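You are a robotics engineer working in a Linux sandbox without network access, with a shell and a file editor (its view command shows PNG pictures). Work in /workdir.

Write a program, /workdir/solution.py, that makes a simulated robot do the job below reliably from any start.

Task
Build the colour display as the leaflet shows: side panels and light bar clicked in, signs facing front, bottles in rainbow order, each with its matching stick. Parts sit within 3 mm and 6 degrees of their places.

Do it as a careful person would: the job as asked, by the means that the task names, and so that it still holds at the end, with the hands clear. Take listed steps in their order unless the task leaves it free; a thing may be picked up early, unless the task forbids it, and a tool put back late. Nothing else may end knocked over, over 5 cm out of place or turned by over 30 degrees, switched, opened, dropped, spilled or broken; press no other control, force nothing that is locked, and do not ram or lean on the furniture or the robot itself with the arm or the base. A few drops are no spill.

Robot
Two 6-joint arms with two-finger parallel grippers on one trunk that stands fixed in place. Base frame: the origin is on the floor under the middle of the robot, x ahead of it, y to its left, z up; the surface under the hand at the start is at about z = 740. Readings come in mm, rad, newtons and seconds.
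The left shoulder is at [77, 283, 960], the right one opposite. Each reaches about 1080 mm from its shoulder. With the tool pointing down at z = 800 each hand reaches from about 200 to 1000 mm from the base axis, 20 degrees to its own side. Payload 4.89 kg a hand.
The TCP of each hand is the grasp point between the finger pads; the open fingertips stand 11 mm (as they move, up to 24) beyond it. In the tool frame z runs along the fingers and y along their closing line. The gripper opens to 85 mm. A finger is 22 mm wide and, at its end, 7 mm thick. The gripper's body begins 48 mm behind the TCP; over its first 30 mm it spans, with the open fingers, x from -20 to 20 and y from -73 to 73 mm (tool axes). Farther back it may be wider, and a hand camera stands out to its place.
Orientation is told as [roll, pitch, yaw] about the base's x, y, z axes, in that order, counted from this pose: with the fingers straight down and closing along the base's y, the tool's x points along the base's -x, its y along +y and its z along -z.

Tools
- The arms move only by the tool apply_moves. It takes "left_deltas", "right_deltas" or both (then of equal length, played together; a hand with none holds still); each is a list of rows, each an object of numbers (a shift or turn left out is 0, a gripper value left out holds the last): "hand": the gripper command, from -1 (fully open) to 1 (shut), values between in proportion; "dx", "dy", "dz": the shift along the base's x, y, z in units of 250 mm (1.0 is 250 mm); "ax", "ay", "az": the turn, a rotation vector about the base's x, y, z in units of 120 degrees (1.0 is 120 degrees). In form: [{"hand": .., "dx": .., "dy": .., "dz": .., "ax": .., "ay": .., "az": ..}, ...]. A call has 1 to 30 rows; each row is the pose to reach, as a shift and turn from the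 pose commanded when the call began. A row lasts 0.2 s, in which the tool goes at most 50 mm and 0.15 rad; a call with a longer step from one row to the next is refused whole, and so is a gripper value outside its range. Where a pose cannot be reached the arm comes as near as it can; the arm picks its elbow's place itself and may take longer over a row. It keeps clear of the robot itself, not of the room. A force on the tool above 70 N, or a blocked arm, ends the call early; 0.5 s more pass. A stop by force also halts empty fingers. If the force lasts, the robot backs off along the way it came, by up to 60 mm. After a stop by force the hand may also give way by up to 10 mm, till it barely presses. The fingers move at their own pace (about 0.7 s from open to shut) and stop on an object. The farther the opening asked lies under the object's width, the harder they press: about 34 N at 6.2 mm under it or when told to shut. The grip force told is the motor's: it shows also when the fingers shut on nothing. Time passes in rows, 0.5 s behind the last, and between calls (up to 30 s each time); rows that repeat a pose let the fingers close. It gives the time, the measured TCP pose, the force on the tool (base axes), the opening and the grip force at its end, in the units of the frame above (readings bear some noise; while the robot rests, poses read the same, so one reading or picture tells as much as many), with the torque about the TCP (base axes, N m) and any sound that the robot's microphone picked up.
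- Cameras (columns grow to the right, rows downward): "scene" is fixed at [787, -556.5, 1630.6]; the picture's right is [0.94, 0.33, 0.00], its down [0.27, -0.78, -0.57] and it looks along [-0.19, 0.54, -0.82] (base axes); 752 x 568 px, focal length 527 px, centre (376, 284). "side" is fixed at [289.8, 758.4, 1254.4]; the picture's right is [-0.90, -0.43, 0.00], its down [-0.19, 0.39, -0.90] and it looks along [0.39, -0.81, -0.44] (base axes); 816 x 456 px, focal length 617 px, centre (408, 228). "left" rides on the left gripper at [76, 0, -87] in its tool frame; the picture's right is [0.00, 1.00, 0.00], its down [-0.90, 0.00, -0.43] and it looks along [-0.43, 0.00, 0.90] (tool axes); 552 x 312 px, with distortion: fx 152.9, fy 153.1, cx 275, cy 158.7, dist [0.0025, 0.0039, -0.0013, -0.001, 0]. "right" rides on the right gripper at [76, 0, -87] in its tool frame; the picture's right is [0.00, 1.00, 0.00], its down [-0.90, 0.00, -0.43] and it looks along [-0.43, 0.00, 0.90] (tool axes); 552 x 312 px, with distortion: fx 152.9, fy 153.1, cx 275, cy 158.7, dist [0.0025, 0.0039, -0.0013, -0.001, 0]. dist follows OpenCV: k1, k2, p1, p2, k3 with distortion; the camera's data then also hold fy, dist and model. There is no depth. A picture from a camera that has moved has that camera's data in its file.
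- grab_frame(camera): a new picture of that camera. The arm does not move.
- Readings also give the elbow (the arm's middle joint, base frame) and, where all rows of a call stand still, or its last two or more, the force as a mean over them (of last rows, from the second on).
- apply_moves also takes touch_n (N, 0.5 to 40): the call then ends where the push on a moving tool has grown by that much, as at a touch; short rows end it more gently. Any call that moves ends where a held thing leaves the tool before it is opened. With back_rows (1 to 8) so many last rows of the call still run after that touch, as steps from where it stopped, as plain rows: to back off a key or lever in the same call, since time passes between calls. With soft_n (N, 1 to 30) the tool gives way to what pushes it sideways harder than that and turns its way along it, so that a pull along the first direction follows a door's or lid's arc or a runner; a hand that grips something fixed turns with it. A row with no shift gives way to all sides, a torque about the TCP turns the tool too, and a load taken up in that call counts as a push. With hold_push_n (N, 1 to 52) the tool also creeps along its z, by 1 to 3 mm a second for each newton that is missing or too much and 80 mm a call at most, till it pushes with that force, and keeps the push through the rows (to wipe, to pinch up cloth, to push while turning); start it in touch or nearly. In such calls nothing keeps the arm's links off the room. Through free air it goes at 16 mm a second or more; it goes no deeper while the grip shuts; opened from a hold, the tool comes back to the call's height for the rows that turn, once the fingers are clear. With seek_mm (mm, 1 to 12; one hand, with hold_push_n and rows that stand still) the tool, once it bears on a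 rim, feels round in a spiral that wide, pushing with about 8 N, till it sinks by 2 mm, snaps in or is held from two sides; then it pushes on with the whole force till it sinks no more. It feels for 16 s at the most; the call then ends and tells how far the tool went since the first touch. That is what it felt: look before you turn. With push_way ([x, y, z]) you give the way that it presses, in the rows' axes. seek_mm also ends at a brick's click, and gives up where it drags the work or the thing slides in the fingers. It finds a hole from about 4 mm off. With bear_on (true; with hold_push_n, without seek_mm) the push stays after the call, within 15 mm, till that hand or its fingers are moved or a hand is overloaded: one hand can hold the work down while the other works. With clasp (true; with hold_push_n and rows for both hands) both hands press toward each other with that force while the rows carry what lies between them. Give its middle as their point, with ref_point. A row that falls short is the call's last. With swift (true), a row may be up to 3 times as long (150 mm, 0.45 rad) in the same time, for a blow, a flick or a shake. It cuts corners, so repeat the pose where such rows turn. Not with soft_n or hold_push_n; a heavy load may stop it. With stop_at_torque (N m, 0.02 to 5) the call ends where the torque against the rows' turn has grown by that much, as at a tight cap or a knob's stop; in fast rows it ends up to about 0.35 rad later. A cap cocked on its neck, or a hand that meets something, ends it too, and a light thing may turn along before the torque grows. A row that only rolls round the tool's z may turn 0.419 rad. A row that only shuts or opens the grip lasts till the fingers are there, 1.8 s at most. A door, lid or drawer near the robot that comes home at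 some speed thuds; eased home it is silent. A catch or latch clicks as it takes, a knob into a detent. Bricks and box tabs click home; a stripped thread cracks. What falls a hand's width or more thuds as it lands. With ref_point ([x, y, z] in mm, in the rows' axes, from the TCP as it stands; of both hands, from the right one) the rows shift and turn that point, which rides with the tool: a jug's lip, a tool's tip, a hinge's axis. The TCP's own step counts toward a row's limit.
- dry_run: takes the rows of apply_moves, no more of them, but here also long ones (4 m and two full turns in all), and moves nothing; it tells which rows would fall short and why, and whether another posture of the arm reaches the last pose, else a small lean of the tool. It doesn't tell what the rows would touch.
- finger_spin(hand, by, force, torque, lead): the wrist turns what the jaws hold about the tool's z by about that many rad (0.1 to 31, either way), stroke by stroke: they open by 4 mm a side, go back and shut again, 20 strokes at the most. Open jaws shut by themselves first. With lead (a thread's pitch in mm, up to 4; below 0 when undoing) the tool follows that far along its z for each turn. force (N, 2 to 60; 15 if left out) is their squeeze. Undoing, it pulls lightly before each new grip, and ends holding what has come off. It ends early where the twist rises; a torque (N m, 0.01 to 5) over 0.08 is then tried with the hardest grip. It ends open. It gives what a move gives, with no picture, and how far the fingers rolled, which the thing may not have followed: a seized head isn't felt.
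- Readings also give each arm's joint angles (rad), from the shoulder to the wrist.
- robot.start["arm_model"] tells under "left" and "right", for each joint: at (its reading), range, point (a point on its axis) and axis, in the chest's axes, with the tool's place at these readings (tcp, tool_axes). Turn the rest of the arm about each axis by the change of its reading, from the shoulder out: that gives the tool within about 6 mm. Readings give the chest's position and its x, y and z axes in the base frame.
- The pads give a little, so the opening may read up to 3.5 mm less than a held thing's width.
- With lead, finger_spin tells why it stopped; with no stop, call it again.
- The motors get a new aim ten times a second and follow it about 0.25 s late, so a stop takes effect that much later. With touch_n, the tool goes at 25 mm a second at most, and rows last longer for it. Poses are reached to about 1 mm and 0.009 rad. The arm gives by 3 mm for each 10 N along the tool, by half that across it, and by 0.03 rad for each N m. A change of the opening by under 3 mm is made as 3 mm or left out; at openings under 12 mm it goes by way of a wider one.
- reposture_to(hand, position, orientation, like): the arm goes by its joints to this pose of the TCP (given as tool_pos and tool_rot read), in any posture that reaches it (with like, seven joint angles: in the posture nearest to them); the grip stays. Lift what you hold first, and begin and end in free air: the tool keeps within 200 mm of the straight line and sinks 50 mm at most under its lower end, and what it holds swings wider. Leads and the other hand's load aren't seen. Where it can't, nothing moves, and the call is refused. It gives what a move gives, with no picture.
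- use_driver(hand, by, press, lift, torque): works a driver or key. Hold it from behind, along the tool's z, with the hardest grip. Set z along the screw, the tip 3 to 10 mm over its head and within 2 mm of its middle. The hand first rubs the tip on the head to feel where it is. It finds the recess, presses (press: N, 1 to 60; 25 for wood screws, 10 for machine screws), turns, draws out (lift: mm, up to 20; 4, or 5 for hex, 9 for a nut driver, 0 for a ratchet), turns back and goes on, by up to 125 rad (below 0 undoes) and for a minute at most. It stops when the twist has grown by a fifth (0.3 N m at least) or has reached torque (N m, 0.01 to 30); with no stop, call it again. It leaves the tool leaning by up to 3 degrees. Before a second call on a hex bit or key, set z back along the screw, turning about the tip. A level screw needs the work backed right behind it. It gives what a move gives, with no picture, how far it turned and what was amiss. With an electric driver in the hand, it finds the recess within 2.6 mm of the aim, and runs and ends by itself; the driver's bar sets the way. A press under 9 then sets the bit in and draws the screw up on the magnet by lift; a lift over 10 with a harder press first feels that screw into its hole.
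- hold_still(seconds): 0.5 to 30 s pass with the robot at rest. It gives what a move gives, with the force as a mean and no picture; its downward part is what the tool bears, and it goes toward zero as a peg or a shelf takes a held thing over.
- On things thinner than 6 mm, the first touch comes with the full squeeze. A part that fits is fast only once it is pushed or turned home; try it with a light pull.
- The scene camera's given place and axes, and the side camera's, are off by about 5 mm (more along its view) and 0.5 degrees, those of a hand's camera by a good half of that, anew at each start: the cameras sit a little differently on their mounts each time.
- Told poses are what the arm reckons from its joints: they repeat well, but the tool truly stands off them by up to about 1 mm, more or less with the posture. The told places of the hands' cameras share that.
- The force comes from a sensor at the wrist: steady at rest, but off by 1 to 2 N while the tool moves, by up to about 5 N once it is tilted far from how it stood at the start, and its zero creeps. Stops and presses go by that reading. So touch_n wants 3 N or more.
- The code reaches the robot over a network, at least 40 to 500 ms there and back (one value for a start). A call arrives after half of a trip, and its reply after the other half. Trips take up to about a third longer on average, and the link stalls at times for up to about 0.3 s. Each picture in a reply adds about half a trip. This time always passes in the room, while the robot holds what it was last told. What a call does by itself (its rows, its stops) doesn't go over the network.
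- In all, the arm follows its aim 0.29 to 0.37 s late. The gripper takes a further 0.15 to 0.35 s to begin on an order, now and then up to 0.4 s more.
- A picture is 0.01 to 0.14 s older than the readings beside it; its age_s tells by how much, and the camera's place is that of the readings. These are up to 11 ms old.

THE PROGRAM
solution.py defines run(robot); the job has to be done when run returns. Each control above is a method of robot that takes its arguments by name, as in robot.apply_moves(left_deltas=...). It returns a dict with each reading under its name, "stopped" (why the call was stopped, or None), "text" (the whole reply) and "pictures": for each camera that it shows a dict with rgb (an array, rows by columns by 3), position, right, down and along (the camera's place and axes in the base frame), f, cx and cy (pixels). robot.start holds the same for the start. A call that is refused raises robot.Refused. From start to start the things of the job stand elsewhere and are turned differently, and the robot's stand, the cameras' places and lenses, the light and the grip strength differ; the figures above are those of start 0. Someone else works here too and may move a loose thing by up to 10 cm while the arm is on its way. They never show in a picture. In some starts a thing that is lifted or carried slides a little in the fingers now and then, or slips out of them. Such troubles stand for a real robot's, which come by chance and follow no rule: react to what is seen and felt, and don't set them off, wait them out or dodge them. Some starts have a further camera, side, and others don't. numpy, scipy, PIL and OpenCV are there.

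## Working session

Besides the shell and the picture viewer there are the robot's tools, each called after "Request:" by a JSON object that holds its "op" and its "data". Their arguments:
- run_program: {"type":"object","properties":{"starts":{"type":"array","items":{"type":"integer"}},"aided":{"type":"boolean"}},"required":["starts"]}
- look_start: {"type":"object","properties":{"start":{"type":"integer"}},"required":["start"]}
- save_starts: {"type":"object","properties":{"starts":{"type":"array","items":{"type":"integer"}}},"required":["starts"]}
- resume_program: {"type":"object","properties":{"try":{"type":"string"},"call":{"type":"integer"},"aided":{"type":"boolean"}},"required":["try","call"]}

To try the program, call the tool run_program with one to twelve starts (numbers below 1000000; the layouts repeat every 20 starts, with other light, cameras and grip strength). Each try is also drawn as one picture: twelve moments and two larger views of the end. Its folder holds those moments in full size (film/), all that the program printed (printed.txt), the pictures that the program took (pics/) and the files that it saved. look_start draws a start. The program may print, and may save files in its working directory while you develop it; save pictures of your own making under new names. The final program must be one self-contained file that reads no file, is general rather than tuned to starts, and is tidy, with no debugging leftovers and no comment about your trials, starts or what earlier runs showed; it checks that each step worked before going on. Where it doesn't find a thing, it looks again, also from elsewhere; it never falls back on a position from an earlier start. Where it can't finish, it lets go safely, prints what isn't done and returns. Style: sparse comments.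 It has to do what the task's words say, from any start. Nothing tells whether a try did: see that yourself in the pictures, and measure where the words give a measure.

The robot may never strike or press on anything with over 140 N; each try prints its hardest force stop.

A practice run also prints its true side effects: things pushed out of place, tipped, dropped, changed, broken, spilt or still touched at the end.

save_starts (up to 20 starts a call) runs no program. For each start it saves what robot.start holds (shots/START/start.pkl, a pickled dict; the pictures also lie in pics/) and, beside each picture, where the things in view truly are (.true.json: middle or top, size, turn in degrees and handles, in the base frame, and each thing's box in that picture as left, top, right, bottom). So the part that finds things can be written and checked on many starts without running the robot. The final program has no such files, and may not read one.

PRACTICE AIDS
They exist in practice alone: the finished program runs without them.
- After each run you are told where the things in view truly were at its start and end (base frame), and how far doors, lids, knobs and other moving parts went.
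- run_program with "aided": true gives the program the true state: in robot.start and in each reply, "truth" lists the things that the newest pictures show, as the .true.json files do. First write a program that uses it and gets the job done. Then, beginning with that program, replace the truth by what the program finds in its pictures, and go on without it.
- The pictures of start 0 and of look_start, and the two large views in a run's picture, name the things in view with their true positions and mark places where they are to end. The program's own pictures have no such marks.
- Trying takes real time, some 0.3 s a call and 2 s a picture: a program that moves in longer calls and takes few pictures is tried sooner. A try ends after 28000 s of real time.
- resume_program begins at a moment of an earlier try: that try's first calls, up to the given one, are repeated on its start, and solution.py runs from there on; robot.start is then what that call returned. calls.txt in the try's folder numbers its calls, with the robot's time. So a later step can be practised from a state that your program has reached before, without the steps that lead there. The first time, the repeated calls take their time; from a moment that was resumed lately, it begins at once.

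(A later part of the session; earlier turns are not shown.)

View /workdir/runs/014_start3/film.png

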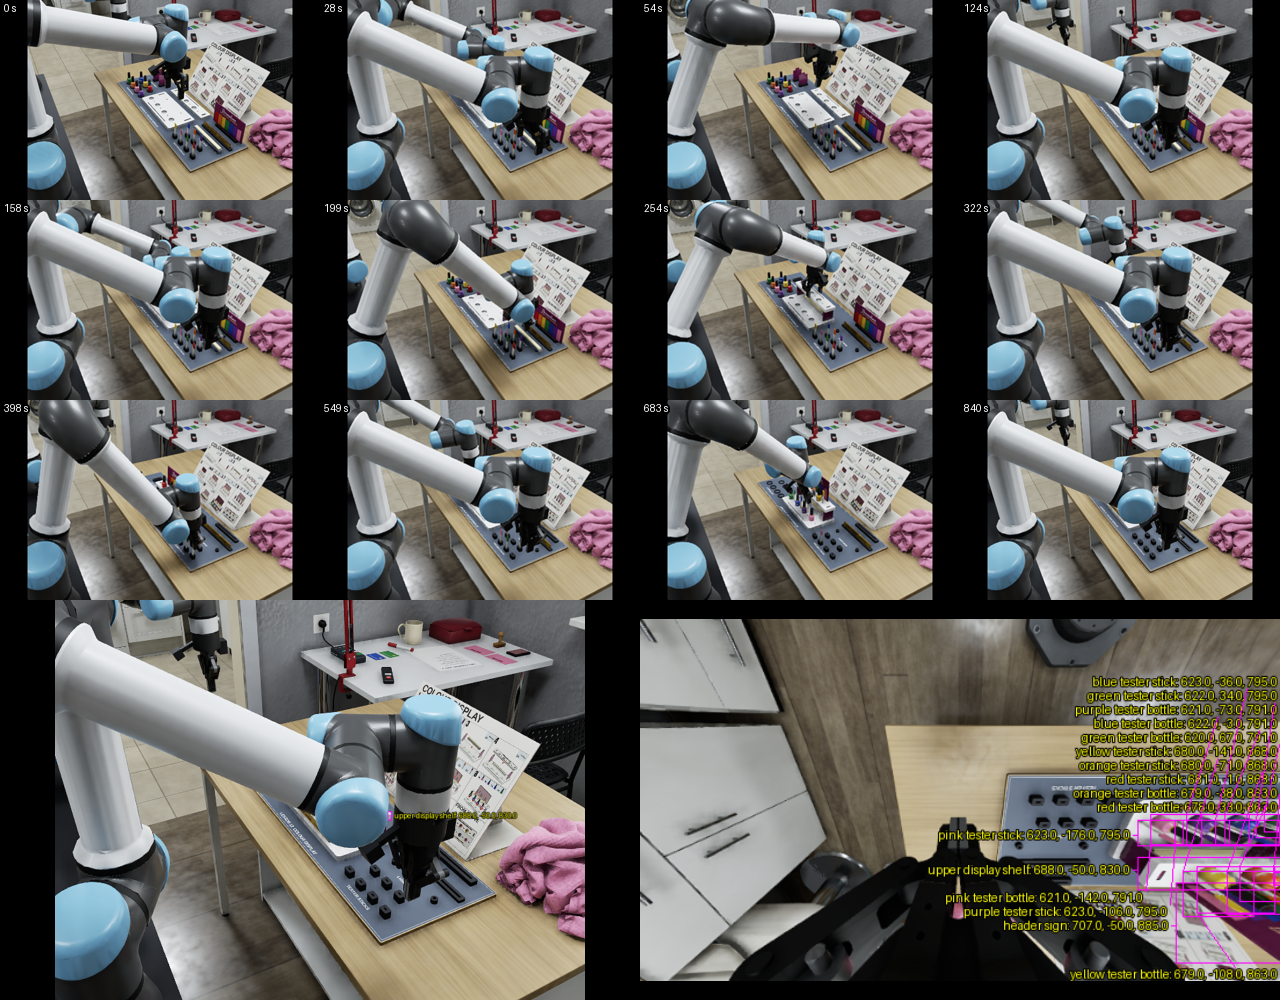

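```bash
cd /workdir; ls runs/014_start3; grep -v -e '    fit' -e '    search' runs/014_start3/log.txt | cut -c1-190 | head -220
```

```text
calls.txt
film
film.png
log.txt
pics
printed.txt
shots.pkl
solution.py
29 CAL left [646.5 -50.2 748.5   0.    0.    0. ] [ 1.5  0.1 -2.5  0.3  0.3  0.3] [1.   1.   1.01] False
73 CAL right [647.3 -50.  750.1  -0.   -0.    0.2] [ 0.6  2.4 -2.9 -0.2  0.4  0.1] [1.02 0.99 0.98] False
91 SPOT header sign True [ 147.1 -278.2    2.     0.2    0.2    0.2] ERR [0.4 0.  0.6] tilt 0/0.3
91 SPOT shelf True [131.3   0.1  -0.8   0.1   0.   -0.1] ERR [-0.4  0.4  0.3] tilt 0/0.1
91 SPOT light bar True [  42.  -277.9    2.7    0.1   -0.5    0.2] 
91 SPOT front sign True [  91.5 -276.9    0.6    0.1   -5.5   -0.3] 
91 SPOT right side panel True [104.9 230.    1.6   0.2  -0.1   0.2] 
91 SPOT left side panel True [104.8 299.3   1.5  -0.2   0.1   0.3] 
91 SPOT red bottle True [  9.9 210.2  -0.2   0.3  -0.2  -0. ] ERR [-0.5  0.1  0.9] tilt 0/0.3
91 SPOT orange bottle True [-55.  289.8  -0.5   0.2   0.1   0. ] ERR [-0.5 -0.4  0.6] tilt 0/0.2
91 SPOT yellow bottle True [  9.8 264.9  -1.2   0.4  -0.   -0. ] ERR [-0.6 -0.3 -0. ] tilt 0/0.4
91 SPOT green bottle True [-54.8 344.7  -1.5   0.1  -0.1  -0. ] ERR [-0.5 -0.5 -0.4] tilt 0/0.2
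91 SPOT blue bottle True [ 10.  319.6  -1.2   0.1   0.    0. ] ERR [-0.5 -0.4 -0.1] tilt 0/0.1
91 SPOT purple bottle True [-55.1 184.9  -0.5  -0.   -0.1   0. ] ERR [-0.4 -0.2  0.6] tilt 0/0.1
91 SPOT pink bottle True [-55.1 234.9  -1.2   0.2   0.1   0. ] ERR [-0.4 -0.3 -0. ] tilt 0/0.2
91 SPOT red stick True [ -68.8 -332.6   -0.7    0.8    0.9    0.7] ERR [ 1.2 -0.3  1. ] tilt 1/1.2
91 SPOT orange stick True [ -18.8 -264.    -0.1    0.1    0.8    0.2] ERR [ 0.9 -0.1  1.5] tilt 1/0.9
91 SPOT yellow stick True [ -68.4 -195.2   -0.2   -0.1    0.3   -0.1] ERR [ 0.8 -0.3  1.4] tilt 1/0.4
91 SPOT green stick True [ -67.9 -287.3   -1.     0.3    0.1    0.5] ERR [ 1.3 -0.6  0.6] tilt 1/0.3
91 SPOT blue stick True [ -18.8 -217.7   -0.5    0.5    0.6   -0.7] ERR [ 0.7 -0.   1.2] tilt 1/0.8
91 SPOT purple stick True [ -18.8 -310.1    0.2   -0.2    0.8    1.2] ERR [1.1 0.  1.9] tilt 1/0.9
91 SPOT pink stick True [ -69.2 -241.1   -0.3    0.1    1.1    1.5] ERR [ 0.7 -0.3  1.4] tilt 1/1.1
91 MOUNT right side panel [104.9 230.    1.6   0.2  -0.1   0.2]
136   GRIP left right side panel 5.9 [ 0.9  0.7 -0.1] [-2.   0.1 73.8 -0.7 -9.5  0.1] 
147   DAB right side panel [0. 0.] [ 0.1  0.4  8.2 -0.1  0.1 -0.1] [ 0.9  0.7 -0.8] 
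150   DAB right side panel [ 0.  -0.4] [-0.2 -0.8  9.1 -0.2  0.1 -0.1] [1.  1.  0.1] 
153   DAB right side panel [ 0.4 -0.2] [ 0.7  0.5  0.2  0.2  0.1 -0.1] [0.6 1.3 0.7] 
155   SAYS left heard: snap
155   PRESS 24 [-2.9  4.5 22.1] [ 684.6 -178.   828. ]
156   LETGO right side panel [ 0.4  0.7 -0.8  0.4 -0.3 -0.1] [-0.4  1.8  6.6] 
160   CHECK right side panel True [ 0.   0.2  0.  -0.1  0.  -0. ] 
160 MOUNT left side panel [104.8 299.3   1.5  -0.2   0.1   0.3]
173   GRIP left left side panel 5.9 [0.4 0.7 0.1] [-2.   0.2 73.8 -0.8 -9.4  0.1] 
184   DAB left side panel [0. 0.] [ 0.7  0.   0.1 -0.1  0.   0. ] [0.7 0.9 1. ] 
186   SAYS left heard: snap
186   PRESS 24 [-4.5  2.6 22.6] [684.7  77.8 827.3]
187   LETGO left side panel [ 0.6  0.1 -1.   0.3 -0.4 -0. ] [0.1 0.4 4.1] 
191   CHECK left side panel True [-0.1  0.  -0.1  0.3 -0.4 -0. ] 
191 MOUNT light bar [  42.  -277.9    2.7    0.1   -0.5    0.2]
209   GRIP right light bar 18.0 [-0.2 -0.3  0. ] [ 0.1 -0.  35.   0.4 -0.1 90. ] 
220   DAB light bar [0. 0.] [ 0.4  0.2  1.6 -0.  -0.3  0. ] [-1.2 -1.1 -0.4] 
223   SAYS right heard: snap
223   PRESS 24 [-7.2 -3.9 22.3] [687.3 -50.1 793.2]
224   LETGO light bar [ 0.1  0.2  0.2 -0.  -0.3  0. ] [-2.1 -1.4  3.8] 
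228   CHECK light bar True [-0.1 -0.3  0.1  0.9 -0.2 -0. ] 
228 MOUNT shelf [131.3   0.1  -0.8   0.1   0.   -0.1]
243   GRIP right shelf 56.1 [ 1.  -0.8  0.3] [ 0.   0.  22.3  0.1  0.  90. ] ERR [0.3 0.1 1. ] tilt 0/0.1
254   DAB shelf [0. 0.] [ 0.7  0.   0.2  0.1 -0.   0. ] [ 0.1 -0.1 -2.3] ERR [-0.3  0.   1.2] tilt 0/0.1
254   LETGO shelf [ 0.7  0.   0.2  0.1 -0.   0. ] [ 0.1 -0.1 -2.3] ERR [-0.3  0.   1.2] tilt 0/0.1
258   CHECK shelf True [ 0.5 -0.2 -0.2 -0.   0.   0. ] ERR [-0.4 -0.2  0.8] tilt 0/0.0
258 MOUNT header sign [ 147.1 -278.2    2.     0.2    0.2    0.2]
276   GRIP right header sign 4.0 [-0.1  0.   0. ] [  0.2  -0.  115.    0.8  -0.   90. ] ERR [ 1.  -0.1  0.4] tilt 0/0.8
286   DAB header sign [0. 0.] [-0.4  0.1  9.7  0.   0.1  0. ] [ 0.6 -1.1  0.6] ERR [0.5 0.1 1.1] tilt 1/0.1
290   DAB header sign [0.4 0. ] [ 1.3 -0.1  0.5  0.  -0.   0. ] [-0.3 -0.6 -0.2] ERR [ 1.  -0.1  0.9] tilt 1/0.0
290   LETGO header sign [ 1.3 -0.1  0.5  0.  -0.   0. ] [-0.3 -0.6 -0.2] ERR [ 1.  -0.1  0.9] tilt 1/0.0
294   CHECK header sign True [-0.1 -0.1 -0.  -0.2 -0.4  0.1] ERR [0.4 0.2 0.4] tilt 0/0.4
294 MOUNT red bottle [  9.9 210.2  -0.2   0.3  -0.2  -0. ]
312   GRIP left red bottle 15.2 [ 1.   0.4 -0.2] [ -2.1   0.   68.8  -0.1 -10.    0. ] ERR [-0.7 -0.4 -0.7] tilt 1/0.1
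322   DAB red bottle [0. 0.] [-0.6  0.1  0.3 -0.2 -0.2 -0.4] [0.5 0.6 0.4] ERR [-0.8  0.2 -0.2] tilt 1/0.3
322   LETGO red bottle [-0.6  0.1  0.3 -0.2 -0.2 -0.4] [0.5 0.6 0.4] ERR [-0.8  0.2 -0.2] tilt 1/0.3
326   CHECK red bottle True [ 0.2  0.3  0.  -0.6 -0.1  0. ] ERR [ 0.  -0.4 -0.5] tilt 0/0.6
326 MOUNT orange bottle [-55.  289.8  -0.5   0.2   0.1   0. ]
338   GRIP left orange bottle 14.9 [ 1.2  0.4 -0.2] [ -2.1   0.   68.8  -0.  -10.    0. ] ERR [-0.3 -0.4 -1.1] tilt 1/0.0
350   DAB orange bottle [0. 0.] [ 0.4  0.1 -0.1  0.2 -0.1  0.1] [0.3 0.  0.5] ERR [ 0.3  0.  -0.5] tilt 1/0.2
350   LETGO orange bottle [ 0.4  0.1 -0.1  0.2 -0.1  0.1] [0.3 0.  0.5] ERR [ 0.3  0.  -0.5] tilt 1/0.2
353   CHECK orange bottle True [ 0.1 -0.2  0.   0.2 -0.1 -0. ] ERR [ 0.  -0.3 -0.4] tilt 0/0.2
353 MOUNT yellow bottle [  9.8 264.9  -1.2   0.4  -0.   -0. ]
364   GRIP left yellow bottle 15.2 [ 1.1  0.  -0.1] [ -2.1   0.   68.8  -0.  -10.    0. ] ERR [-0.7 -0.3 -1. ] tilt 0/0.0
376   DAB yellow bottle [0. 0.] [ 0.1  0.   0.   0.2 -0.1 -0.1] [1.  0.1 0.7] ERR [-1.3 -0.3 -0.3] tilt 1/0.2
376   LETGO yellow bottle [ 0.1  0.   0.   0.2 -0.1 -0.1] [1.  0.1 0.7] ERR [-1.3 -0.3 -0.3] tilt 1/0.2
380   CHECK yellow bottle True [ 0.2 -0.   0.   0.4  0.2  0. ] ERR [-1.  -0.4 -0.3] tilt 0/0.5
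380 MOUNT red stick [ -68.8 -332.6   -0.7    0.8    0.9    0.7]
398   GRIP right red stick 13.9 [ 1.  -1.  -0.4] [ -0.6  -0.   77.8   0.1 -10.3  -0. ] ERR [1.4 0.  0.7] tilt 1/0.3
410   DAB red stick [0. 0.] [-0.4  0.1 -0.2  0.2 -1.1  0.1] [ 1.1 -1.   0.7] ERR [ 0.5 -0.1  0.6] tilt 1/1.1
412   LETGO red stick [ 0.4 -0.3 -0.2  0.2 -1.   0.1] [ 0.3 -0.2  0.4] ERR [0.4 0.5 0.6] tilt 1/1.0
415   CHECK red stick True [ 0.1 -0.   0.   0.2  0.2 -0. ] ERR [-0.1 -0.2  0.8] tilt 1/0.3
415 MOUNT orange stick [ -18.8 -264.    -0.1    0.1    0.8    0.2]
427   GRIP right orange stick 13.9 [ 1.  -0.9  0.7] [ -0.8  -0.1  77.8   0.5 -10.8  -0.1] ERR [ 0.7 -0.1  0.9] tilt 1/0.9
438   DAB orange stick [0. 0.] [ 0.6 -0.  -0.2 -0.1 -1.4 -0.1] [ 0.4 -0.8  0.9] ERR [0.4 0.1 0.5] tilt 1/1.4
440   LETGO orange stick [ 1.1 -0.6  0.8 -0.1 -1.3 -0.1] [ 0.2 -0.6 -0.4] ERR [0.9 0.5 1.5] tilt 0/1.3
441   MOVED orange tester stick [-3.  1.  0.] -90.0 6
444   CHECK orange stick False [ 0.4 -0.  -0.  -0.5 -6.5 -0. ] ERR [-0.3  0.3  0.5] tilt 6/6.4
444 MOUNT orange stick [ 31.8 -20.9  79.1  -0.5  -6.4   0. ]
455   GRIP right orange stick 13.9 [ 0.8 -0.8 -0.8] [ -3.    0.   77.1   0.  -22.    0. ] ERR [0.1 0.4 0.3] tilt 6/6.7
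457   MOVED red tester stick [ 3.  0. -1.] -90.0 6
459   LETGO orange stick [ 0.6 -0.   0.  -0.2 -1.2 -0.1] [-1.1 -1.  -0.4] ERR [0.6 0.2 0.4] tilt 1/1.2
463   CHECK orange stick True [-0.   0.2 -0.  -0.2  0.1 -0. ] ERR [-0.1  0.5  0.3] tilt 0/0.3
463 MOUNT yellow stick [ -68.4 -195.2   -0.2   -0.1    0.3   -0.1]
475   GRIP right yellow stick 13.9 [ 0.3 -1.4  1. ] [ -1.1   0.2  77.8  -0.8 -12.5   0.1] ERR [1.1 0.1 1.2] tilt 1/2.6
485   DAB yellow stick [0. 0.] [-0.2 -0.3 -0.6 -0.  -1.1 -0.1] [0.7 0.1 0.2] ERR [ 0.7 -0.2  0.1] tilt 2/1.0
486   LETGO yellow stick [ 0.9 -0.2 -0.5 -0.2 -0.9 -0.1] [-1.  -0.7 -0.4] ERR [0.9 0.  0.2] tilt 1/0.9
490   CHECK yellow stick True [ 0.  -0.2  0.  -0.   0.1 -0. ] ERR [-0.2 -0.   0.7] tilt 0/0.2
490 MOUNT green bottle [-54.8 344.7  -1.5   0.1  -0.1  -0. ]
507   GRIP left green bottle 14.9 [0.9 0.7 0.5] [ -2.1   0.   68.8  -0.  -10.1   0. ] ERR [-0.2 -0.3 -1.3] tilt 0/0.1
518   DAB green bottle [0. 0.] [-0.9  0.1 -0.3 -0.2  0.3 -0.2] [0.8 0.9 0.5] ERR [-0.2 -0.1 -0.8] tilt 0/0.3
518   LETGO green bottle [-0.9  0.1 -0.3 -0.2  0.3 -0.2] [0.8 0.9 0.5] ERR [-0.2 -0.1 -0.8] tilt 0/0.3
522   CHECK green bottle True [ 0.1  0.1  0.  -0.  -0.4  0. ] ERR [ 0.4 -0.2 -0.5] tilt 0/0.4
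522 MOUNT blue bottle [ 10.  319.6  -1.2   0.1   0.    0. ]
534   GRIP left blue bottle 15.2 [0.5 0.2 0.1] [ -2.1  -0.   68.8   0.  -10.1  -0. ] ERR [-0.4 -0.4 -1.1] tilt 0/0.1
546   DAB blue bottle [0. 0.] [ 0.2 -0.1 -0.4  0.2  0.1  0.1] [0.9 0.7 0.8] ERR [ 0.1 -0.5 -0.9] tilt 1/0.2
546   LETGO blue bottle [ 0.2 -0.1 -0.4  0.2  0.1  0.1] [0.9 0.7 0.8] ERR [ 0.1 -0.5 -0.9] tilt 1/0.2
549   CHECK blue bottle True [ 0.3  0.   0.1 -0.1  0.   0. ] ERR [-0.9 -0.1 -0.4] tilt 0/0.1
549 MOUNT purple bottle [-55.1 184.9  -0.5  -0.   -0.1   0. ]
560   GRIP left purple bottle 15.2 [0.7 0.4 0.3] [ -2.1  -0.   68.8   0.  -10.   -0. ] ERR [-0.9 -0.3 -1. ] tilt 0/0.0
571   DAB purple bottle [0. 0.] [-0.2  0.3 -0.3 -0.1  0.1  0. ] [1.1 0.7 0.4] ERR [-0.8  0.1 -0.7] tilt 1/0.1
571   LETGO purple bottle [-0.2  0.3 -0.3 -0.1  0.1  0. ] [1.1 0.7 0.4] ERR [-0.8  0.1 -0.7] tilt 1/0.1
575   CHECK purple bottle True [ 0.4  0.4  0.1 -0.2  0.1  0. ] ERR [-0.2  0.3 -0.3] tilt 0/0.2
575 MOUNT pink bottle [-55.1 234.9  -1.2   0.2   0.1   0. ]
587   GRIP left pink bottle 15.2 [0.7 0.1 0.2] [ -2.1   0.   68.8  -0.1 -10.    0. ] ERR [-0.5 -0.4 -1. ] tilt 1/0.1
599   DAB pink bottle [0. 0.] [-0.   0.5 -0.9  0.1 -0.1  0.1] [0.6 0.7 0.8] ERR [-0.8  0.1 -1.2] tilt 1/0.1
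599   LETGO pink bottle [-0.   0.5 -0.9  0.1 -0.1  0.1] [0.6 0.7 0.8] ERR [-0.8  0.1 -1.2] tilt 1/0.1
603   CHECK pink bottle True [ 0.2  0.5  0.1 -0.3  0.2  0. ] ERR [-0.4 -0.6 -0.2] tilt 0/0.3
603 MOUNT green stick [ -67.9 -287.3   -1.     0.3    0.1    0.5]
620   GRIP right green stick 13.9 [ 0.6  0.  -0.3] [-0.6 -0.2 77.8  0.8 -9.9 -0.1] ERR [0.7 0.1 0.5] tilt 1/0.8
632   DAB green stick [0. 0.] [ 0.2  0.2 -0.9 -0.1 -1.2 -0. ] [ 0.7 -0.8  0.4] ERR [ 0.6  0.4 -0.1] tilt 1/1.2
634   LETGO green stick [ 0.9  0.5 -0.2 -0.1 -1.1 -0. ] [-1.6 -1.6 -0.3] ERR [1.4 0.7 0.6] tilt 1/1.1
637   CHECK green stick True [ 0.   0.1  0.  -0.2  0.4 -0. ] ERR [0.5 0.3 1.8] tilt 0/0.4
637 MOUNT blue stick [ -18.8 -217.7   -0.5    0.5    0.6   -0.7]
650   GRIP right blue stick 13.9 [ 0.4 -0.6 -0.5] [ -0.9   0.   77.8  -0.1 -11.7   0. ] ERR [-0.2  0.1  0.8] tilt 1/1.7
661   DAB blue stick [0. 0.] [ 0.8  0.2 -0.6 -0.2 -1.4 -0.2] [ 0.4 -0.6 -0.1] ERR [0.8 0.5 0.1] tilt 1/1.4
662   LETGO blue stick [ 1.2 -0.3  0.3 -0.2 -1.3 -0.2] [ 0.5 -0.5 -0.5] ERR [1.4 0.  1. ] tilt 1/1.3
666   CHECK blue stick True [ 0.1 -0.4  0.   0.   0.6  0. ] ERR [-0.4 -0.3  1.7] tilt 1/0.6
666 MOUNT purple stick [ -18.8 -310.1    0.2   -0.2    0.8    1.2]
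678   GRIP right purple stick 13.9 [ 0.5  0.3 -0.3] [ -0.6  -0.1  77.8   0.4 -10.2  -0.1] ERR [ 0.2 -0.   1.5] tilt 1/0.5
688   DAB purple stick [0. 0.] [-0.7 -0.   9.  -0.1 -1.2  0.2] [ 0.1 -0.7  0.8] ERR [ 0.8 -0.2  1.8] tilt 0/1.2
692   DAB purple stick [0.4 0. ] [ 0.7 -0.2 -0.  -0.1 -1.3  0.2] [ 0.4 -0.1  0.1] ERR [1.  0.6 1.7] tilt 0/1.3
693   LETGO purple stick [ 1.   0.3  0.7 -0.1 -1.2  0.2] [ 0.4 -0.6 -0.2] ERR [0.4 0.1 1.4] tilt 0/1.3
696   CHECK purple stick True [ 0.1  0.2  0.  -0.3  0.5  0. ] ERR [-0.3  0.2  1.7] tilt 2/0.6
696 MOUNT pink stick [ -69.2 -241.1   -0.3    0.1    1.1    1.5]
708   GRIP right pink stick 13.9 [-0.3 -0.1 -0.1] [ -0.6   0.   77.8   0.  -10.    0. ] ERR [-0.3  0.2  1.1] tilt 1/3.1
718   DAB pink stick [0. 0.] [-0.2 -0.2  8.1 -0.3 -1.5  0.2] [ 0.2 -0.5 -0.3] ERR [ 0.1 -0.1  0.5] tilt 3/1.5
720   DAB pink stick [0.4 0.2] [ 0.1  0.3  8.1 -0.3 -1.5  0.2] [1.5 0.3 0.4] ERR [-0.6  0.4  0.5] tilt 3/1.5
722   DAB pink stick [ 0.6 -0.2] [ 1.  -0.3  8.3 -0.4 -1.4  0.1] [ 0.3 -1.   0.3] ERR [ 0.5 -0.2 -0.3] tilt 3/1.5
725   DAB pink stick [ 0.  -0.8] [-0.3 -0.4  8.  -0.1 -1.1  0.2] [ 1.5 -0.9  0. ] ERR [-0.6  0.5  0.4] tilt 2/1.1
727   DAB pink stick [0.8 0.6] [ 0.6  0.4  8.1 -0.1 -1.1  0.2] [-0.2 -0.8  0.1] ERR [-0.7  0.3 -0.5] tilt 2/1.1
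731   DAB pink stick [-0.8  0.4] [-0.7  0.1 -1.  -0.1 -1.1  0.2] [-0.7 -0.6 -0.2] ERR [ 0.   0.  -0.6] tilt 2/1.1
732   LETGO pink stick [ 1.1  0.  -0.1  0.1 -1.2  0.1] [-1.9 -0.8 -0.3] ERR [ 0.7 -0.2  0.3] tilt 0/1.2
736   CHECK pink stick True [ 0.1  0.2  0.  -0.3  0.8 -0. ] ERR [0.1 0.2 1.4] tilt 1/0.8
736 MOUNT front sign [  91.5 -276.9    0.6    0.1   -5.5   -0.3]
750   GRIP right front sign 4.0 [ 0.5 -0.4 -0.2] [ 0.1  0.  45.   0.4  0.  90. ] 
761   DAB front sign [0. 0.] [ 0.3  0.4  2.6  0.3 -3.9  0.2] [ 1.1 -0.3 -0.3] 
761   LETGO front sign [ 0.3  0.4  2.6  0.3 -3.9  0.2] [ 1.1 -0.3 -0.3] 
765   CHECK front sign True [-0.6 -0.  -0.  -0.3 -0.7  0.3] 
789   CHECK right side panel True [ 0.1  0.   0.   0.1 -0.1 -0. ] 
789   CHECK left side panel True [ 0.2 -0.3 -0.   0.1 -0.   0. ] 
789   CHECK light bar True [0.1 0.5 0.1 0.1 0.3 0.1] 
789   CHECK shelf True [ 0.4 -0.5 -0.2  0.4  0.1  0.2] ERR [-1.2 -0.3  0.4] tilt 0/0.4
789   CHECK header sign True [ 0.3  0.5 -0.1 -0.2 -0.   0.1] ERR [-0.8  0.1 -0.2] tilt 0/0.2
789   CHECK red bottle True [-0.2  0.8  0.3 -0.6  0.1 -0. ] ERR [-0.5 -0.4  1.3] tilt 0/0.2
789   CHECK orange bottle True [ 0.   0.2  0.1 -0.7  0.7  0. ] ERR [-0.8  0.1  0.7] tilt 0/0.8
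789   CHECK yellow bottle True [ 0.1  0.1 -0.2 -0.3  0.2  0. ] ERR [-0.7 -0.3 -0.2] tilt 0/0.3
789   CHECK red stick False [-0.6 -0.1  0.5 -1.   5.7  0. ] ERR [-0.8  0.   1.5] tilt 6/5.8
789   CHECK orange stick True [ 0.1  0.3  0.2 -0.6 -0.1 -0. ] ERR [-0.8  0.1  0. ] tilt 0/0.2
789   CHECK yellow stick True [-0.   0.5  0.1 -0.6 -0.1 -0. ] ERR [-0.8  0.3 -0.6] tilt 0/0.2
789   CHECK green bottle True [-0.2 -0.3  0.3  0.2 -0.6 -0. ] ERR [-0.1 -0.1  0.9] tilt 0/0.6
789   CHECK blue bottle True [ 0.5 -0.3  0.1  0.1  0.1  0. ] ERR [-1.  -0.   0.8] tilt 0/0.1
789   CHECK purple bottle True [ 0.6 -0.2  0.  -0.4 -0.2 -0. ] ERR [-0.2  0.3  0.7] tilt 0/0.4
789   CHECK pink bottle True [ 0.3 -0.  -0.3 -0.3  0.2 -0. ] ERR [-0.2 -0.6  0.4] tilt 0/0.3
789   CHECK green stick True [ 0.5 -0.3 -0.3 -0.3  0.1 -0. ] ERR [0.1 0.2 0.9] tilt 0/0.3
789   CHECK blue stick True [ 0.5 -0.5 -0.2  0.2  0.6  0. ] ERR [-0.5 -0.3  1. ] tilt 1/0.6
789   CHECK purple stick True [ 0.6 -0.1 -0.1  0.1  1.3  0. ] ERR [0.1 0.2 1.1] tilt 2/1.3
789   CHECK pink stick True [ 0.2 -0.1  0.2  0.4  0.8 -0. ] ERR [-0.7 -0.1  1.4] tilt 1/0.9
789   CHECK front sign True [-0.8 -0.4 -0.4  0.3 -1.4 -0. ] 
789 MOUNT red stick [30.7 48.3 79.7 -0.6  5.7  0.3]
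802   GRIP right red stick 13.9 [ 0.3 -0.6 -0.1] [ -0.6   0.   77.8   0.  -10.    0. ] ERR [-0.7 -0.2  1.9] tilt 6/6.1
807   LETGO red stick [ 1.  -0.   0.8 -0.1 -1.1  0.2] [-1.  -0.7 -0.7] ERR [0.3 0.  1.3] tilt 1/1.0
811   CHECK red stick True [ 0.2  0.4  0.1  0.1  0.7 -0. ] ERR [-0.2 -0.8  0.5] tilt 2/1.0
834   CHECK right side panel True [ 0.1  0.2 -0.  -0.   0.1 -0. ] 
834   CHECK left side panel True [ 0.2 -0.2 -0.   0.1  0.   0. ] 
834   CHECK light bar True [0.3 0.3 0.2 0.  0.4 0.1] 
834   CHECK shelf True [ 0.2 -0.6 -0.2  0.5  0.1  0.3] ERR [-1.4 -0.6  0.3] tilt 0/0.5
834   CHECK header sign True [ 0.3  0.7  0.1 -0.1  0.1  0.2] ERR [-0.8 -0.2 -0.1] tilt 0/0.4
834   CHECK red bottle True [-0.1  1.   0.2 -0.5  0.  -0. ] ERR [-0.7 -0.7  1.3] tilt 0/0.1
834   CHECK orange bottle True [ 0.1  0.7  0.1 -0.6  0.6 -0. ] ERR [-0.9  0.1  0.5] tilt 0/0.7
834   CHECK yellow bottle True [ 0.2  0.1 -0.2 -0.5  0.4 -0. ] ERR [-0.6 -0.6 -0.4] tilt 0/0.5
834   CHECK red stick True [ 0.3  0.3  0.4 -0.4  0.7  0. ] ERR [-1.5 -0.5  0.6] tilt 2/0.8
834   CHECK orange stick True [-1.4  0.3 -0.1 -0.7  2.5 -0. ] ERR [-0.7 -0.2 -0.6] tilt 1/2.6
834   CHECK yellow stick True [ 0.2  0.5  0.2 -0.5  0.3 -0. ] ERR [-0.3 -0.2 -0.8] tilt 1/0.4
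834   CHECK green bottle True [-0.2 -0.1  0.3  0.3 -0.5 -0. ] ERR [-0.1 -0.1  0.8] tilt 0/0.6
834   CHECK blue bottle True [ 0.6 -0.1  0.2  0.2 -0.   0. ] ERR [-1.  -0.1  0.7] tilt 0/0.2
834   CHECK purple bottle True [ 0.6  0.1  0.1 -0.3 -0.3 -0. ] ERR [-0.2  0.4  0.6] tilt 0/0.4
834   CHECK pink bottle True [ 0.4 -0.  -0.3 -0.6  0.  -0. ] ERR [-0.2 -0.6  0.2] tilt 0/0.6
834   CHECK green stick True [ 0.5 -0.  -0.3 -0.1 -0.  -0. ] ERR [0.1 0.1 0.7] tilt 0/0.1
834   CHECK blue stick True [ 0.5 -0.2 -0.1  0.1  0.7  0. ] ERR [-0.4 -0.2  0.9] tilt 1/0.7
834   CHECK purple stick True [ 0.5 -0.  -0.1  0.2  1.3  0. ] ERR [ 0.  -0.   0.9] tilt 2/1.3
834   CHECK pink stick True [ 0.2  0.1  0.3  0.3  0.8 -0. ] ERR [-0.7 -0.   1.3] tilt 1/0.8
834   CHECK front sign True [-0.9 -0.3 -0.5  0.  -1.5 -0. ] 
840 CPU 53.655321805
```

```bash
cd /workdir && grep -v -e '    fit' -e '    search' -e SPOT runs/014_start4/log.txt | grep -v -e bottle | cut -c1-170 | head -110
```

```text
31 CAL left [546.7 -99.5 749.3   0.   -0.   -0. ] [-1.3  0.9  0.1 -0.1  0.1 -0.2] [1. 1. 1.] False
77 CAL right [546.9 -99.7 748.7  -0.   -0.    0. ] [ 2.2  1.2 -4.4 -0.1  0.1 -0.2] [1.05 0.99 0.96] False
96 MOUNT right side panel [104.8 229.9   2.2  -0.2   0.2   0.2]
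141   GRIP right right side panel 6.1 [-0.3 -0.9  0.4] [ -2.1  -0.   73.8   0.1 -10.   -0. ] 
153   DAB right side panel [0. 0.] [ 0.2  0.   0.6 -0.3 -0.1  0.2] [ 0.  -0.7  1.6] 
155   SAYS right heard: snap
155   PRESS 24 [-5.  -2.  24.3] [ 584.8 -227.6  828.1]
157   LETGO right side panel [ 0.2 -0.2 -0.6 -0.2 -0.1  0.2] [-0.1 -0.4  1.1] 
160   CHECK right side panel True [-0.1  0.1 -0.1 -0.1 -0.4 -0. ] 
160 MOUNT left side panel [105.3 300.1   2.2   0.1  -0.1   0.2]
178   GRIP left left side panel 6.1 [-0.1  0.   1. ] [-2.   0.1 73.8 -0.4 -9.7  0.1] 
188   DAB left side panel [0. 0.] [ 0.2  0.1  7.1 -0.  -0.3  0. ] [-0.5  0.2  0.2] 
191   DAB left side panel [-0.6  0. ] [-0.2 -0.8  8.  -0.  -0.4  0. ] [0.6 0.6 1.3] 
194   DAB left side panel [-0.4  0.4] [ 0.2 -0.2  0.1 -0.1 -0.4  0. ] [0.2 0.2 1.3] 
197   SAYS left heard: snap
197   PRESS 24 [-2.   1.4 22.3] [584.2  28.3 828. ]
198   LETGO left side panel [ 0.4 -0.3 -0.9  0.1 -0.5  0. ] [ 2.1 -1.5  2.7] 
202   CHECK left side panel True [-0.2 -0.1 -0.1 -0.  -0.6  0. ] 
202 MOUNT light bar [  43.1 -278.2    3.3    0.3   -2.5    0.2]
222   GRIP right light bar 18.0 [-0.5 -0.5  0.2] [ 0.  -0.  35.   0.1 -0.  90. ] 
234   DAB light bar [0. 0.] [ 0.2  0.   1.4  0.1 -0.   0.2] [-0.7 -0.5  1. ] 
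236   PRESS 24 [-3.4 -1.1 22.7] [586.7 -99.2 792.9]
237   LETGO light bar [-0.1 -0.2  1.2 -0.  -0.1  0.1] [1.  0.3 2.8] 
249   SAYS right heard: snap
249   PRESS 50 [-12.8  -5.8  49.7] [586.2 -99.3 804.8]
251   CHECK light bar True [ 0.1  0.3 -0.  -0.3  0.1  0. ] 
251 MOUNT shelf [131.9   0.1   0.1   0.   -0.2  -0. ]
268   GRIP right shelf 56.0 [-0.2 -0.8  0.6] [ 0.  -0.  22.3  0.1 -0.  90. ] ERR [-0.2  0.3 -0.3] tilt 0/0.1
279   DAB shelf [0. 0.] [ 0.5  0.1  0.5  0.2  0.  -0.1] [-0.8 -0.2 -2.1] ERR [-0.4 -0.2 -0.8] tilt 1/0.2
279   LETGO shelf [ 0.5  0.1  0.5  0.2  0.  -0.1] [-0.8 -0.2 -2.1] ERR [-0.4 -0.2 -0.8] tilt 1/0.2
283   CHECK shelf True [ 0.8  0.2  0.1  0.1  0.1 -0. ] ERR [-0.  -0.1 -0.2] tilt 0/0.2
283 MOUNT header sign [ 147.6 -278.1    1.7    0.     0.3    0.2]
302   GRIP right header sign 4.1 [-0.1 -0.6  0.8] [  0.1   0.  115.    0.6   0.   90. ] ERR [ 0.7  0.3 -1. ] tilt 0/0.6
314   DAB header sign [0. 0.] [ 0.6 -0.2  0.2 -0.1 -0.  -0.1] [-1.1  0.   0.7] ERR [ 0.5 -0.3 -0.2] tilt 1/0.1
314   LETGO header sign [ 0.6 -0.2  0.2 -0.1 -0.  -0.1] [-1.1  0.   0.7] ERR [ 0.5 -0.3 -0.2] tilt 1/0.1
318   CHECK header sign True [-0.1 -0.   0.   0.  -0.7 -0.1] ERR [ 0.1 -0.2 -0.4] tilt 0/0.6
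418 MOUNT red stick [ -68.1 -332.8   -0.4    0.3    0.7   -0. ]
432   GRIP right red stick 13.9 [-0.3 -0.2  0.5] [ -0.8  -0.   77.8   0.1 -11.1  -0. ] ERR [-0.3  0.5  0. ] tilt 1/1.1
444   DAB red stick [0. 0.] [ 0.5 -0.1 -0.2  0.2 -1.3  0.2] [ 0.5 -0.3  1.2] ERR [ 0.8  0.3 -0.5] tilt 1/1.2
446   LETGO red stick [ 0.4 -0.1  0.7  0.2 -1.2  0.2] [ 0.2 -0.4  0.1] ERR [ 0.8  0.3 -0.6] tilt 1/1.1
447   MOVED red tester stick [ 5.  0. -2.] -90.0 6
450   CHECK red stick False [-0.7  0.2 -0.   0.1  5.  -0. ] ERR [-1.1  0.7  0.4] tilt 6/5.2
450 MOUNT red stick [29.9 49.3 79.3  0.3  5.2  0.1]
460 TROUBLE <run_path>.Failed: the fingers met something ['attempt', 'mount', 'take']
463 MOUNT red stick [28.4 49.  79.4  0.6  6.5  0.7]
474   GRIP right red stick 13.9 [-0.1 -0.4  0.7] [ -0.6   0.   77.8   0.  -10.    0. ] ERR [-0.4  0.3  0.7] tilt 6/4.5
479   LETGO red stick [ 1.1 -0.2  1.2 -0.  -1.1  0.1] [-0.8  0.   0.1] ERR [-0.5 -0.3 -0.2] tilt 1/1.0
483   CHECK red stick True [ 0.  -0.1 -0.   0.   0.1 -0. ] ERR [-0.7  0.7 -0.4] tilt 2/0.3
483 MOUNT orange stick [ -17.8 -263.8    0.7    0.     0.5    0.5]
496   GRIP right orange stick 13.9 [-0.8 -0.2  0.3] [ -0.9   0.   77.8  -0.2 -11.4   0. ] ERR [-0.9  0.5 -0.9] tilt 1/1.4
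508   MOVED red tester stick [ 2.  0. -1.] -90.0 6
508   DAB orange stick [0. 0.] [ 0.3  0.3 -0.2  0.2 -1.3  0. ] [-0.1 -0.2  0.4] ERR [-0.3  0.7 -0.9] tilt 1/1.2
509   LETGO orange stick [ 0.7  0.1  0.   0.4 -1.   0.1] [-1.8  0.1  0. ] ERR [ 0.2  0.4 -0.7] tilt 0/1.0
513   CHECK orange stick True [ 0.1 -0.3  0.1  0.1  0.5 -0. ] ERR [-0.2  0.2 -0.7] tilt 0/0.7
513 MOUNT yellow stick [ -68.1 -194.7    0.2    0.     0.6    0.7]
526   GRIP right yellow stick 13.9 [ 0.1 -0.2  0.8] [ -1.2   0.2  77.8  -1.  -12.8   0.2] ERR [-0.1  0.6 -0.1] tilt 1/2.9
536   DAB yellow stick [0. 0.] [ 0.   0.5  9.2  0.  -1.2  0.2] [ 0.1 -0.9  0.7] ERR [-0.5 -0.1 -1.1] tilt 3/1.1
539   DAB yellow stick [ 0.  -0.4] [-0.3 -0.6  9.1  0.  -1.2  0.2] [-0.4 -0.4  0.9] ERR [-0.8 -0.2 -1.2] tilt 3/1.1
542   DAB yellow stick [ 0.6 -0.2] [ 0.9  0.1  9.3  0.  -1.2  0.2] [-0.4 -0.5  0.9] ERR [-0.6  0.5 -1. ] tilt 3/1.1
544   MOVED orange tester stick [ 3.  0. -1.] -90.0 6
544   DAB yellow stick [-0.8  0.2] [-0.9  0.6  9.2  0.  -1.2  0.2] [-0.1 -0.2  0.6] ERR [-0.4  0.  -1.1] tilt 3/1.1
547   DAB yellow stick [ 0.4 -0.4] [ 0.5 -0.7  9.2  0.  -1.2  0.2] [-0.1 -0.4  0.7] ERR [ 0.  -0.3 -1.1] tilt 3/1.1
549   DAB yellow stick [-0.8 -0.4] [-0.2 -0.3  9.1  0.  -1.2  0.2] [ 0.2 -0.3  0.7] ERR [-0.7  0.1 -1.2] tilt 3/1.1
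552   DAB yellow stick [0.4 0.8] [ 0.4  0.7  9.   0.  -1.2  0.2] [-0.2 -0.6  0.6] ERR [-0.1  0.1 -1.3] tilt 3/1.1
554   DAB yellow stick [-1.2 -0.4] [-1.1 -0.   7.9  0.  -1.2  0.1] [-0.1 -0.1  0.2] ERR [-0.6  0.4 -0.4] tilt 3/1.1
557   DAB yellow stick [0.  1.4] [ 0.2  1.5  9.2  0.  -1.2  0.2] [ 0.1 -0.4  0.6] ERR [-0.3  0.9 -1.1] tilt 2/1.1
572   INSPECT yellow stick [ 2.3  0.3 77.5 -0.5 -9.1  0.1] ERR [-0.8  0.6  0.7] tilt 3/4.9
578   DAB yellow stick [0. 0.] [ 0.6  0.4  0.1 -0.1 -1.3  0.2] [ 0.2 -0.6  0.9] ERR [-1.  -0.1 -0.6] tilt 1/1.2
580   LETGO yellow stick [ 1.2  0.2  1.  -0.1 -1.2  0.2] [-0.8 -0.5 -0.1] ERR [-0.4 -0.3  0.3] tilt 2/1.1
584   CHECK yellow stick True [ 0.2  0.2  0.1 -0.2  1.  -0. ] ERR [ 0.1  0.8 -0.7] tilt 2/1.1
714 MOUNT green stick [ -66.8 -286.6   -0.3    0.3   -0.6    0.1]
727   GRIP right green stick 13.9 [-0.2 -0.7  0.1] [ -0.7  -0.1  77.8   0.5 -10.6  -0.1] ERR [-0.6 -0.4 -1.1] tilt 2/0.8
739   DAB green stick [0. 0.] [ 0.6  0.7 -0.5  0.  -1.2  0.1] [ 0.  -0.1  0.4] ERR [ 0.2  0.3 -1.1] tilt 0/1.2
741   LETGO green stick [ 1.1 -0.2  0.6 -0.1 -1.2  0.1] [-0.6 -0.1  0. ] ERR [-0.2  0.4 -0. ] tilt 0/1.2
745   CHECK green stick True [-0.  -0.1 -0.  -0.1  0.2  0. ] ERR [-0.4  0.6  0.4] tilt 0/0.3
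745 MOUNT blue stick [ -17.8 -216.2   -0.3    1.7    0.1    0.4]
758   GRIP right blue stick 13.9 [ 0.  -0.7  0.4] [ -0.7   0.   77.8  -0.1 -10.3   0. ] ERR [-0.3  0.5 -0.1] tilt 1/0.3
769   DAB blue stick [0. 0.] [ 0.4  0.4 -0.6 -0.1 -1.4 -0. ] [ 0.4 -0.5  1.3] ERR [ 0.   0.1 -0.9] tilt 1/1.4
771   LETGO blue stick [ 1.  -0.2  0.4 -0.1 -1.3 -0. ] [-0.6 -0.4  0.1] ERR [0.7 0.5 0.1] tilt 1/1.3
775   CHECK blue stick True [-0.   0.1 -0.   0.1 -0.1 -0. ] ERR [-0.5  0.6  0.6] tilt 1/0.1
775 MOUNT purple stick [ -18.  -309.2    0.3    0.5    0.5    0.7]
788   GRIP right purple stick 13.9 [-0.4 -0.3  0.2] [ -0.6   0.   77.8   0.  -10.    0. ] ERR [-1.5 -0.6 -0.6] tilt 1/3.5
799   DAB purple stick [0. 0.] [-0.2  0.5  8.7 -0.1 -1.6  0. ] [-0.3 -0.6  0.8] ERR [-1.9 -0.1  0.2] tilt 4/1.6
802   DAB purple stick [ 0.  -0.2] [ 0.1  0.2  8.7 -0.1 -1.6  0. ] [-0.7 -0.6  0. ] ERR [-1.6 -0.4 -0.8] tilt 4/1.6
804   DAB purple stick [ 0.  -0.6] [-0.6 -0.1  8.8  0.1 -1.1 -0. ] [-0.5 -0.6  0.7] ERR [-0.9  0.2  0.3] tilt 3/1.1
807   DAB purple stick [ 0.4 -0.4] [ 0.4 -0.6  8.9  0.1 -1.1 -0. ] [-0.7 -0.7  0.7] ERR [-0.9 -0.3 -0.6] tilt 3/1.1
810   DAB purple stick [0.8 0.4] [ 0.7  0.3  8.8 -0.  -1.1 -0. ] [-0.1 -0.2  1.1] ERR [-0.6 -0.3 -0.7] tilt 3/1.1
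812   DAB purple stick [-0.4 -0.8] [-0.2 -0.2  8.6  0.1 -1.1 -0. ] [ 0.  -0.5 -0.2] ERR [-0.5  0.1  0.1] tilt 3/1.1
815   DAB purple stick [-0.6 -1. ] [-0.5 -0.9  8.5  0.1 -1.1 -0. ] [-0.4 -0.6  0.6] ERR [-0.8  0.4 -0. ] tilt 3/1.1
817   DAB purple stick [0.4 1.2] [ 0.2  1.2  8.5  0.1 -1.1 -0. ] [-0.4 -0.6  0.9] ERR [-1.1  0.5 -0. ] tilt 2/1.1
820   DAB purple stick [-1.2  0.6] [-1.2  0.6  7.2  0.1 -1.1 -0. ] [ 0.  -0.6 -0.4] ERR [-0.5 -0.1 -0.3] tilt 2/1.1
834   INSPECT purple stick [ 1.6 -0.2 76.   0.  -6.8  0. ] ERR [-0.7 -0.2  1.5] tilt 2/4.1
840   DAB purple stick [0. 0.] [-0.  -0.3  1.5  0.1 -1.3  0.1] [-0.1 -0.7  0.4] ERR [-1.4  0.2  2.1] tilt 1/1.3
842   LETGO purple stick [ 0.4 -0.   2.   0.1 -1.   0.1] [-2.4 -0.1 -0.3] ERR [-0.8  0.4  1.6] tilt 1/1.0
846   CHECK purple stick True [ 0.2 -0.2  0.   0.3  0.7  0. ] ERR [-0.8  0.1  0.6] tilt 2/0.7
846 MOUNT pink stick [ -68.6 -240.5    0.2    0.2    1.2   -0.9]
859   GRIP right pink stick 13.9 [-0.5 -0.7  0.4] [ -1.1   0.1  77.8  -0.7 -12.6   0.1] ERR [-0.7  0.6  0.1] tilt 1/2.7
869   DAB pink stick [0. 0.] [ 0.4  0.6  9.4 -0.1 -1.3  0.1] [ 0.  -0.7  0.1] ERR [-0.8  0.2  0.7] tilt 3/1.3
871   DAB pink stick [-0.2 -0.2] [ 0.4 -0.8  9.5 -0.2 -1.3  0. ] [-0.2 -0.7  0.4] ERR [-0.8 -0.1  0.8] tilt 2/1.3
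875   DAB pink stick [-0.2  0. ] [-0.   0.4  0.4 -0.1 -1.3  0.1] [-0.3 -0.8  0.3] ERR [-0.2  0.  -0.3] tilt 2/1.3
876   LETGO pink stick [ 0.2 -0.1  0.9 -0.1 -1.   0.1] [-2.6 -0.3 -0.4] ERR [0.2 0.5 0.2] tilt 1/1.0
880   CHECK pink stick True [ 0.1 -0.1  0.   0.   0.5 -0. ] ERR [-0.9  0.4  0.3] tilt 1/0.5
880 MOUNT front sign [  92.5 -276.4    2.5    0.    -4.6   -0.9]
894   GRIP right front sign 4.1 [-0.8 -0.5  0.1] [-0.  -0.  45.  -0.2 -0.  90. ] 
906   DAB front sign [0. 0.] [-0.   0.1  7.8 -0.3 -4.   0. ] [-0.1 -0.2  0. ] 
909   DAB front sign [ 0.  -0.6] [ 0.2  0.3  8.2  0.1 -4.1 -0.1] [-0.1 -0.5 -0.3] 
911   DAB front sign [-0.2 -0.6] [-0.4 -0.   8.5  0.  -4.1 -0.1] [-0.5  0.2  0.5] 
914   DAB front sign [ 0.2 -0.8] [ 0.2 -1.6  9.6  0.  -4.1 -0.1] [-0.6 -0.4  0.3] 
917   DAB front sign [ 0.4 -0.6] [ 0.7 -0.2  8.2 -0.2 -4.2 -0.1] [-0.2  0.   0.2] 
919   DAB front sign [-0.4 -0.8] [-0.1 -0.4  8.3 -0.3 -4.3 -0.1] [ 0.1 -0.5  0.1] 
```

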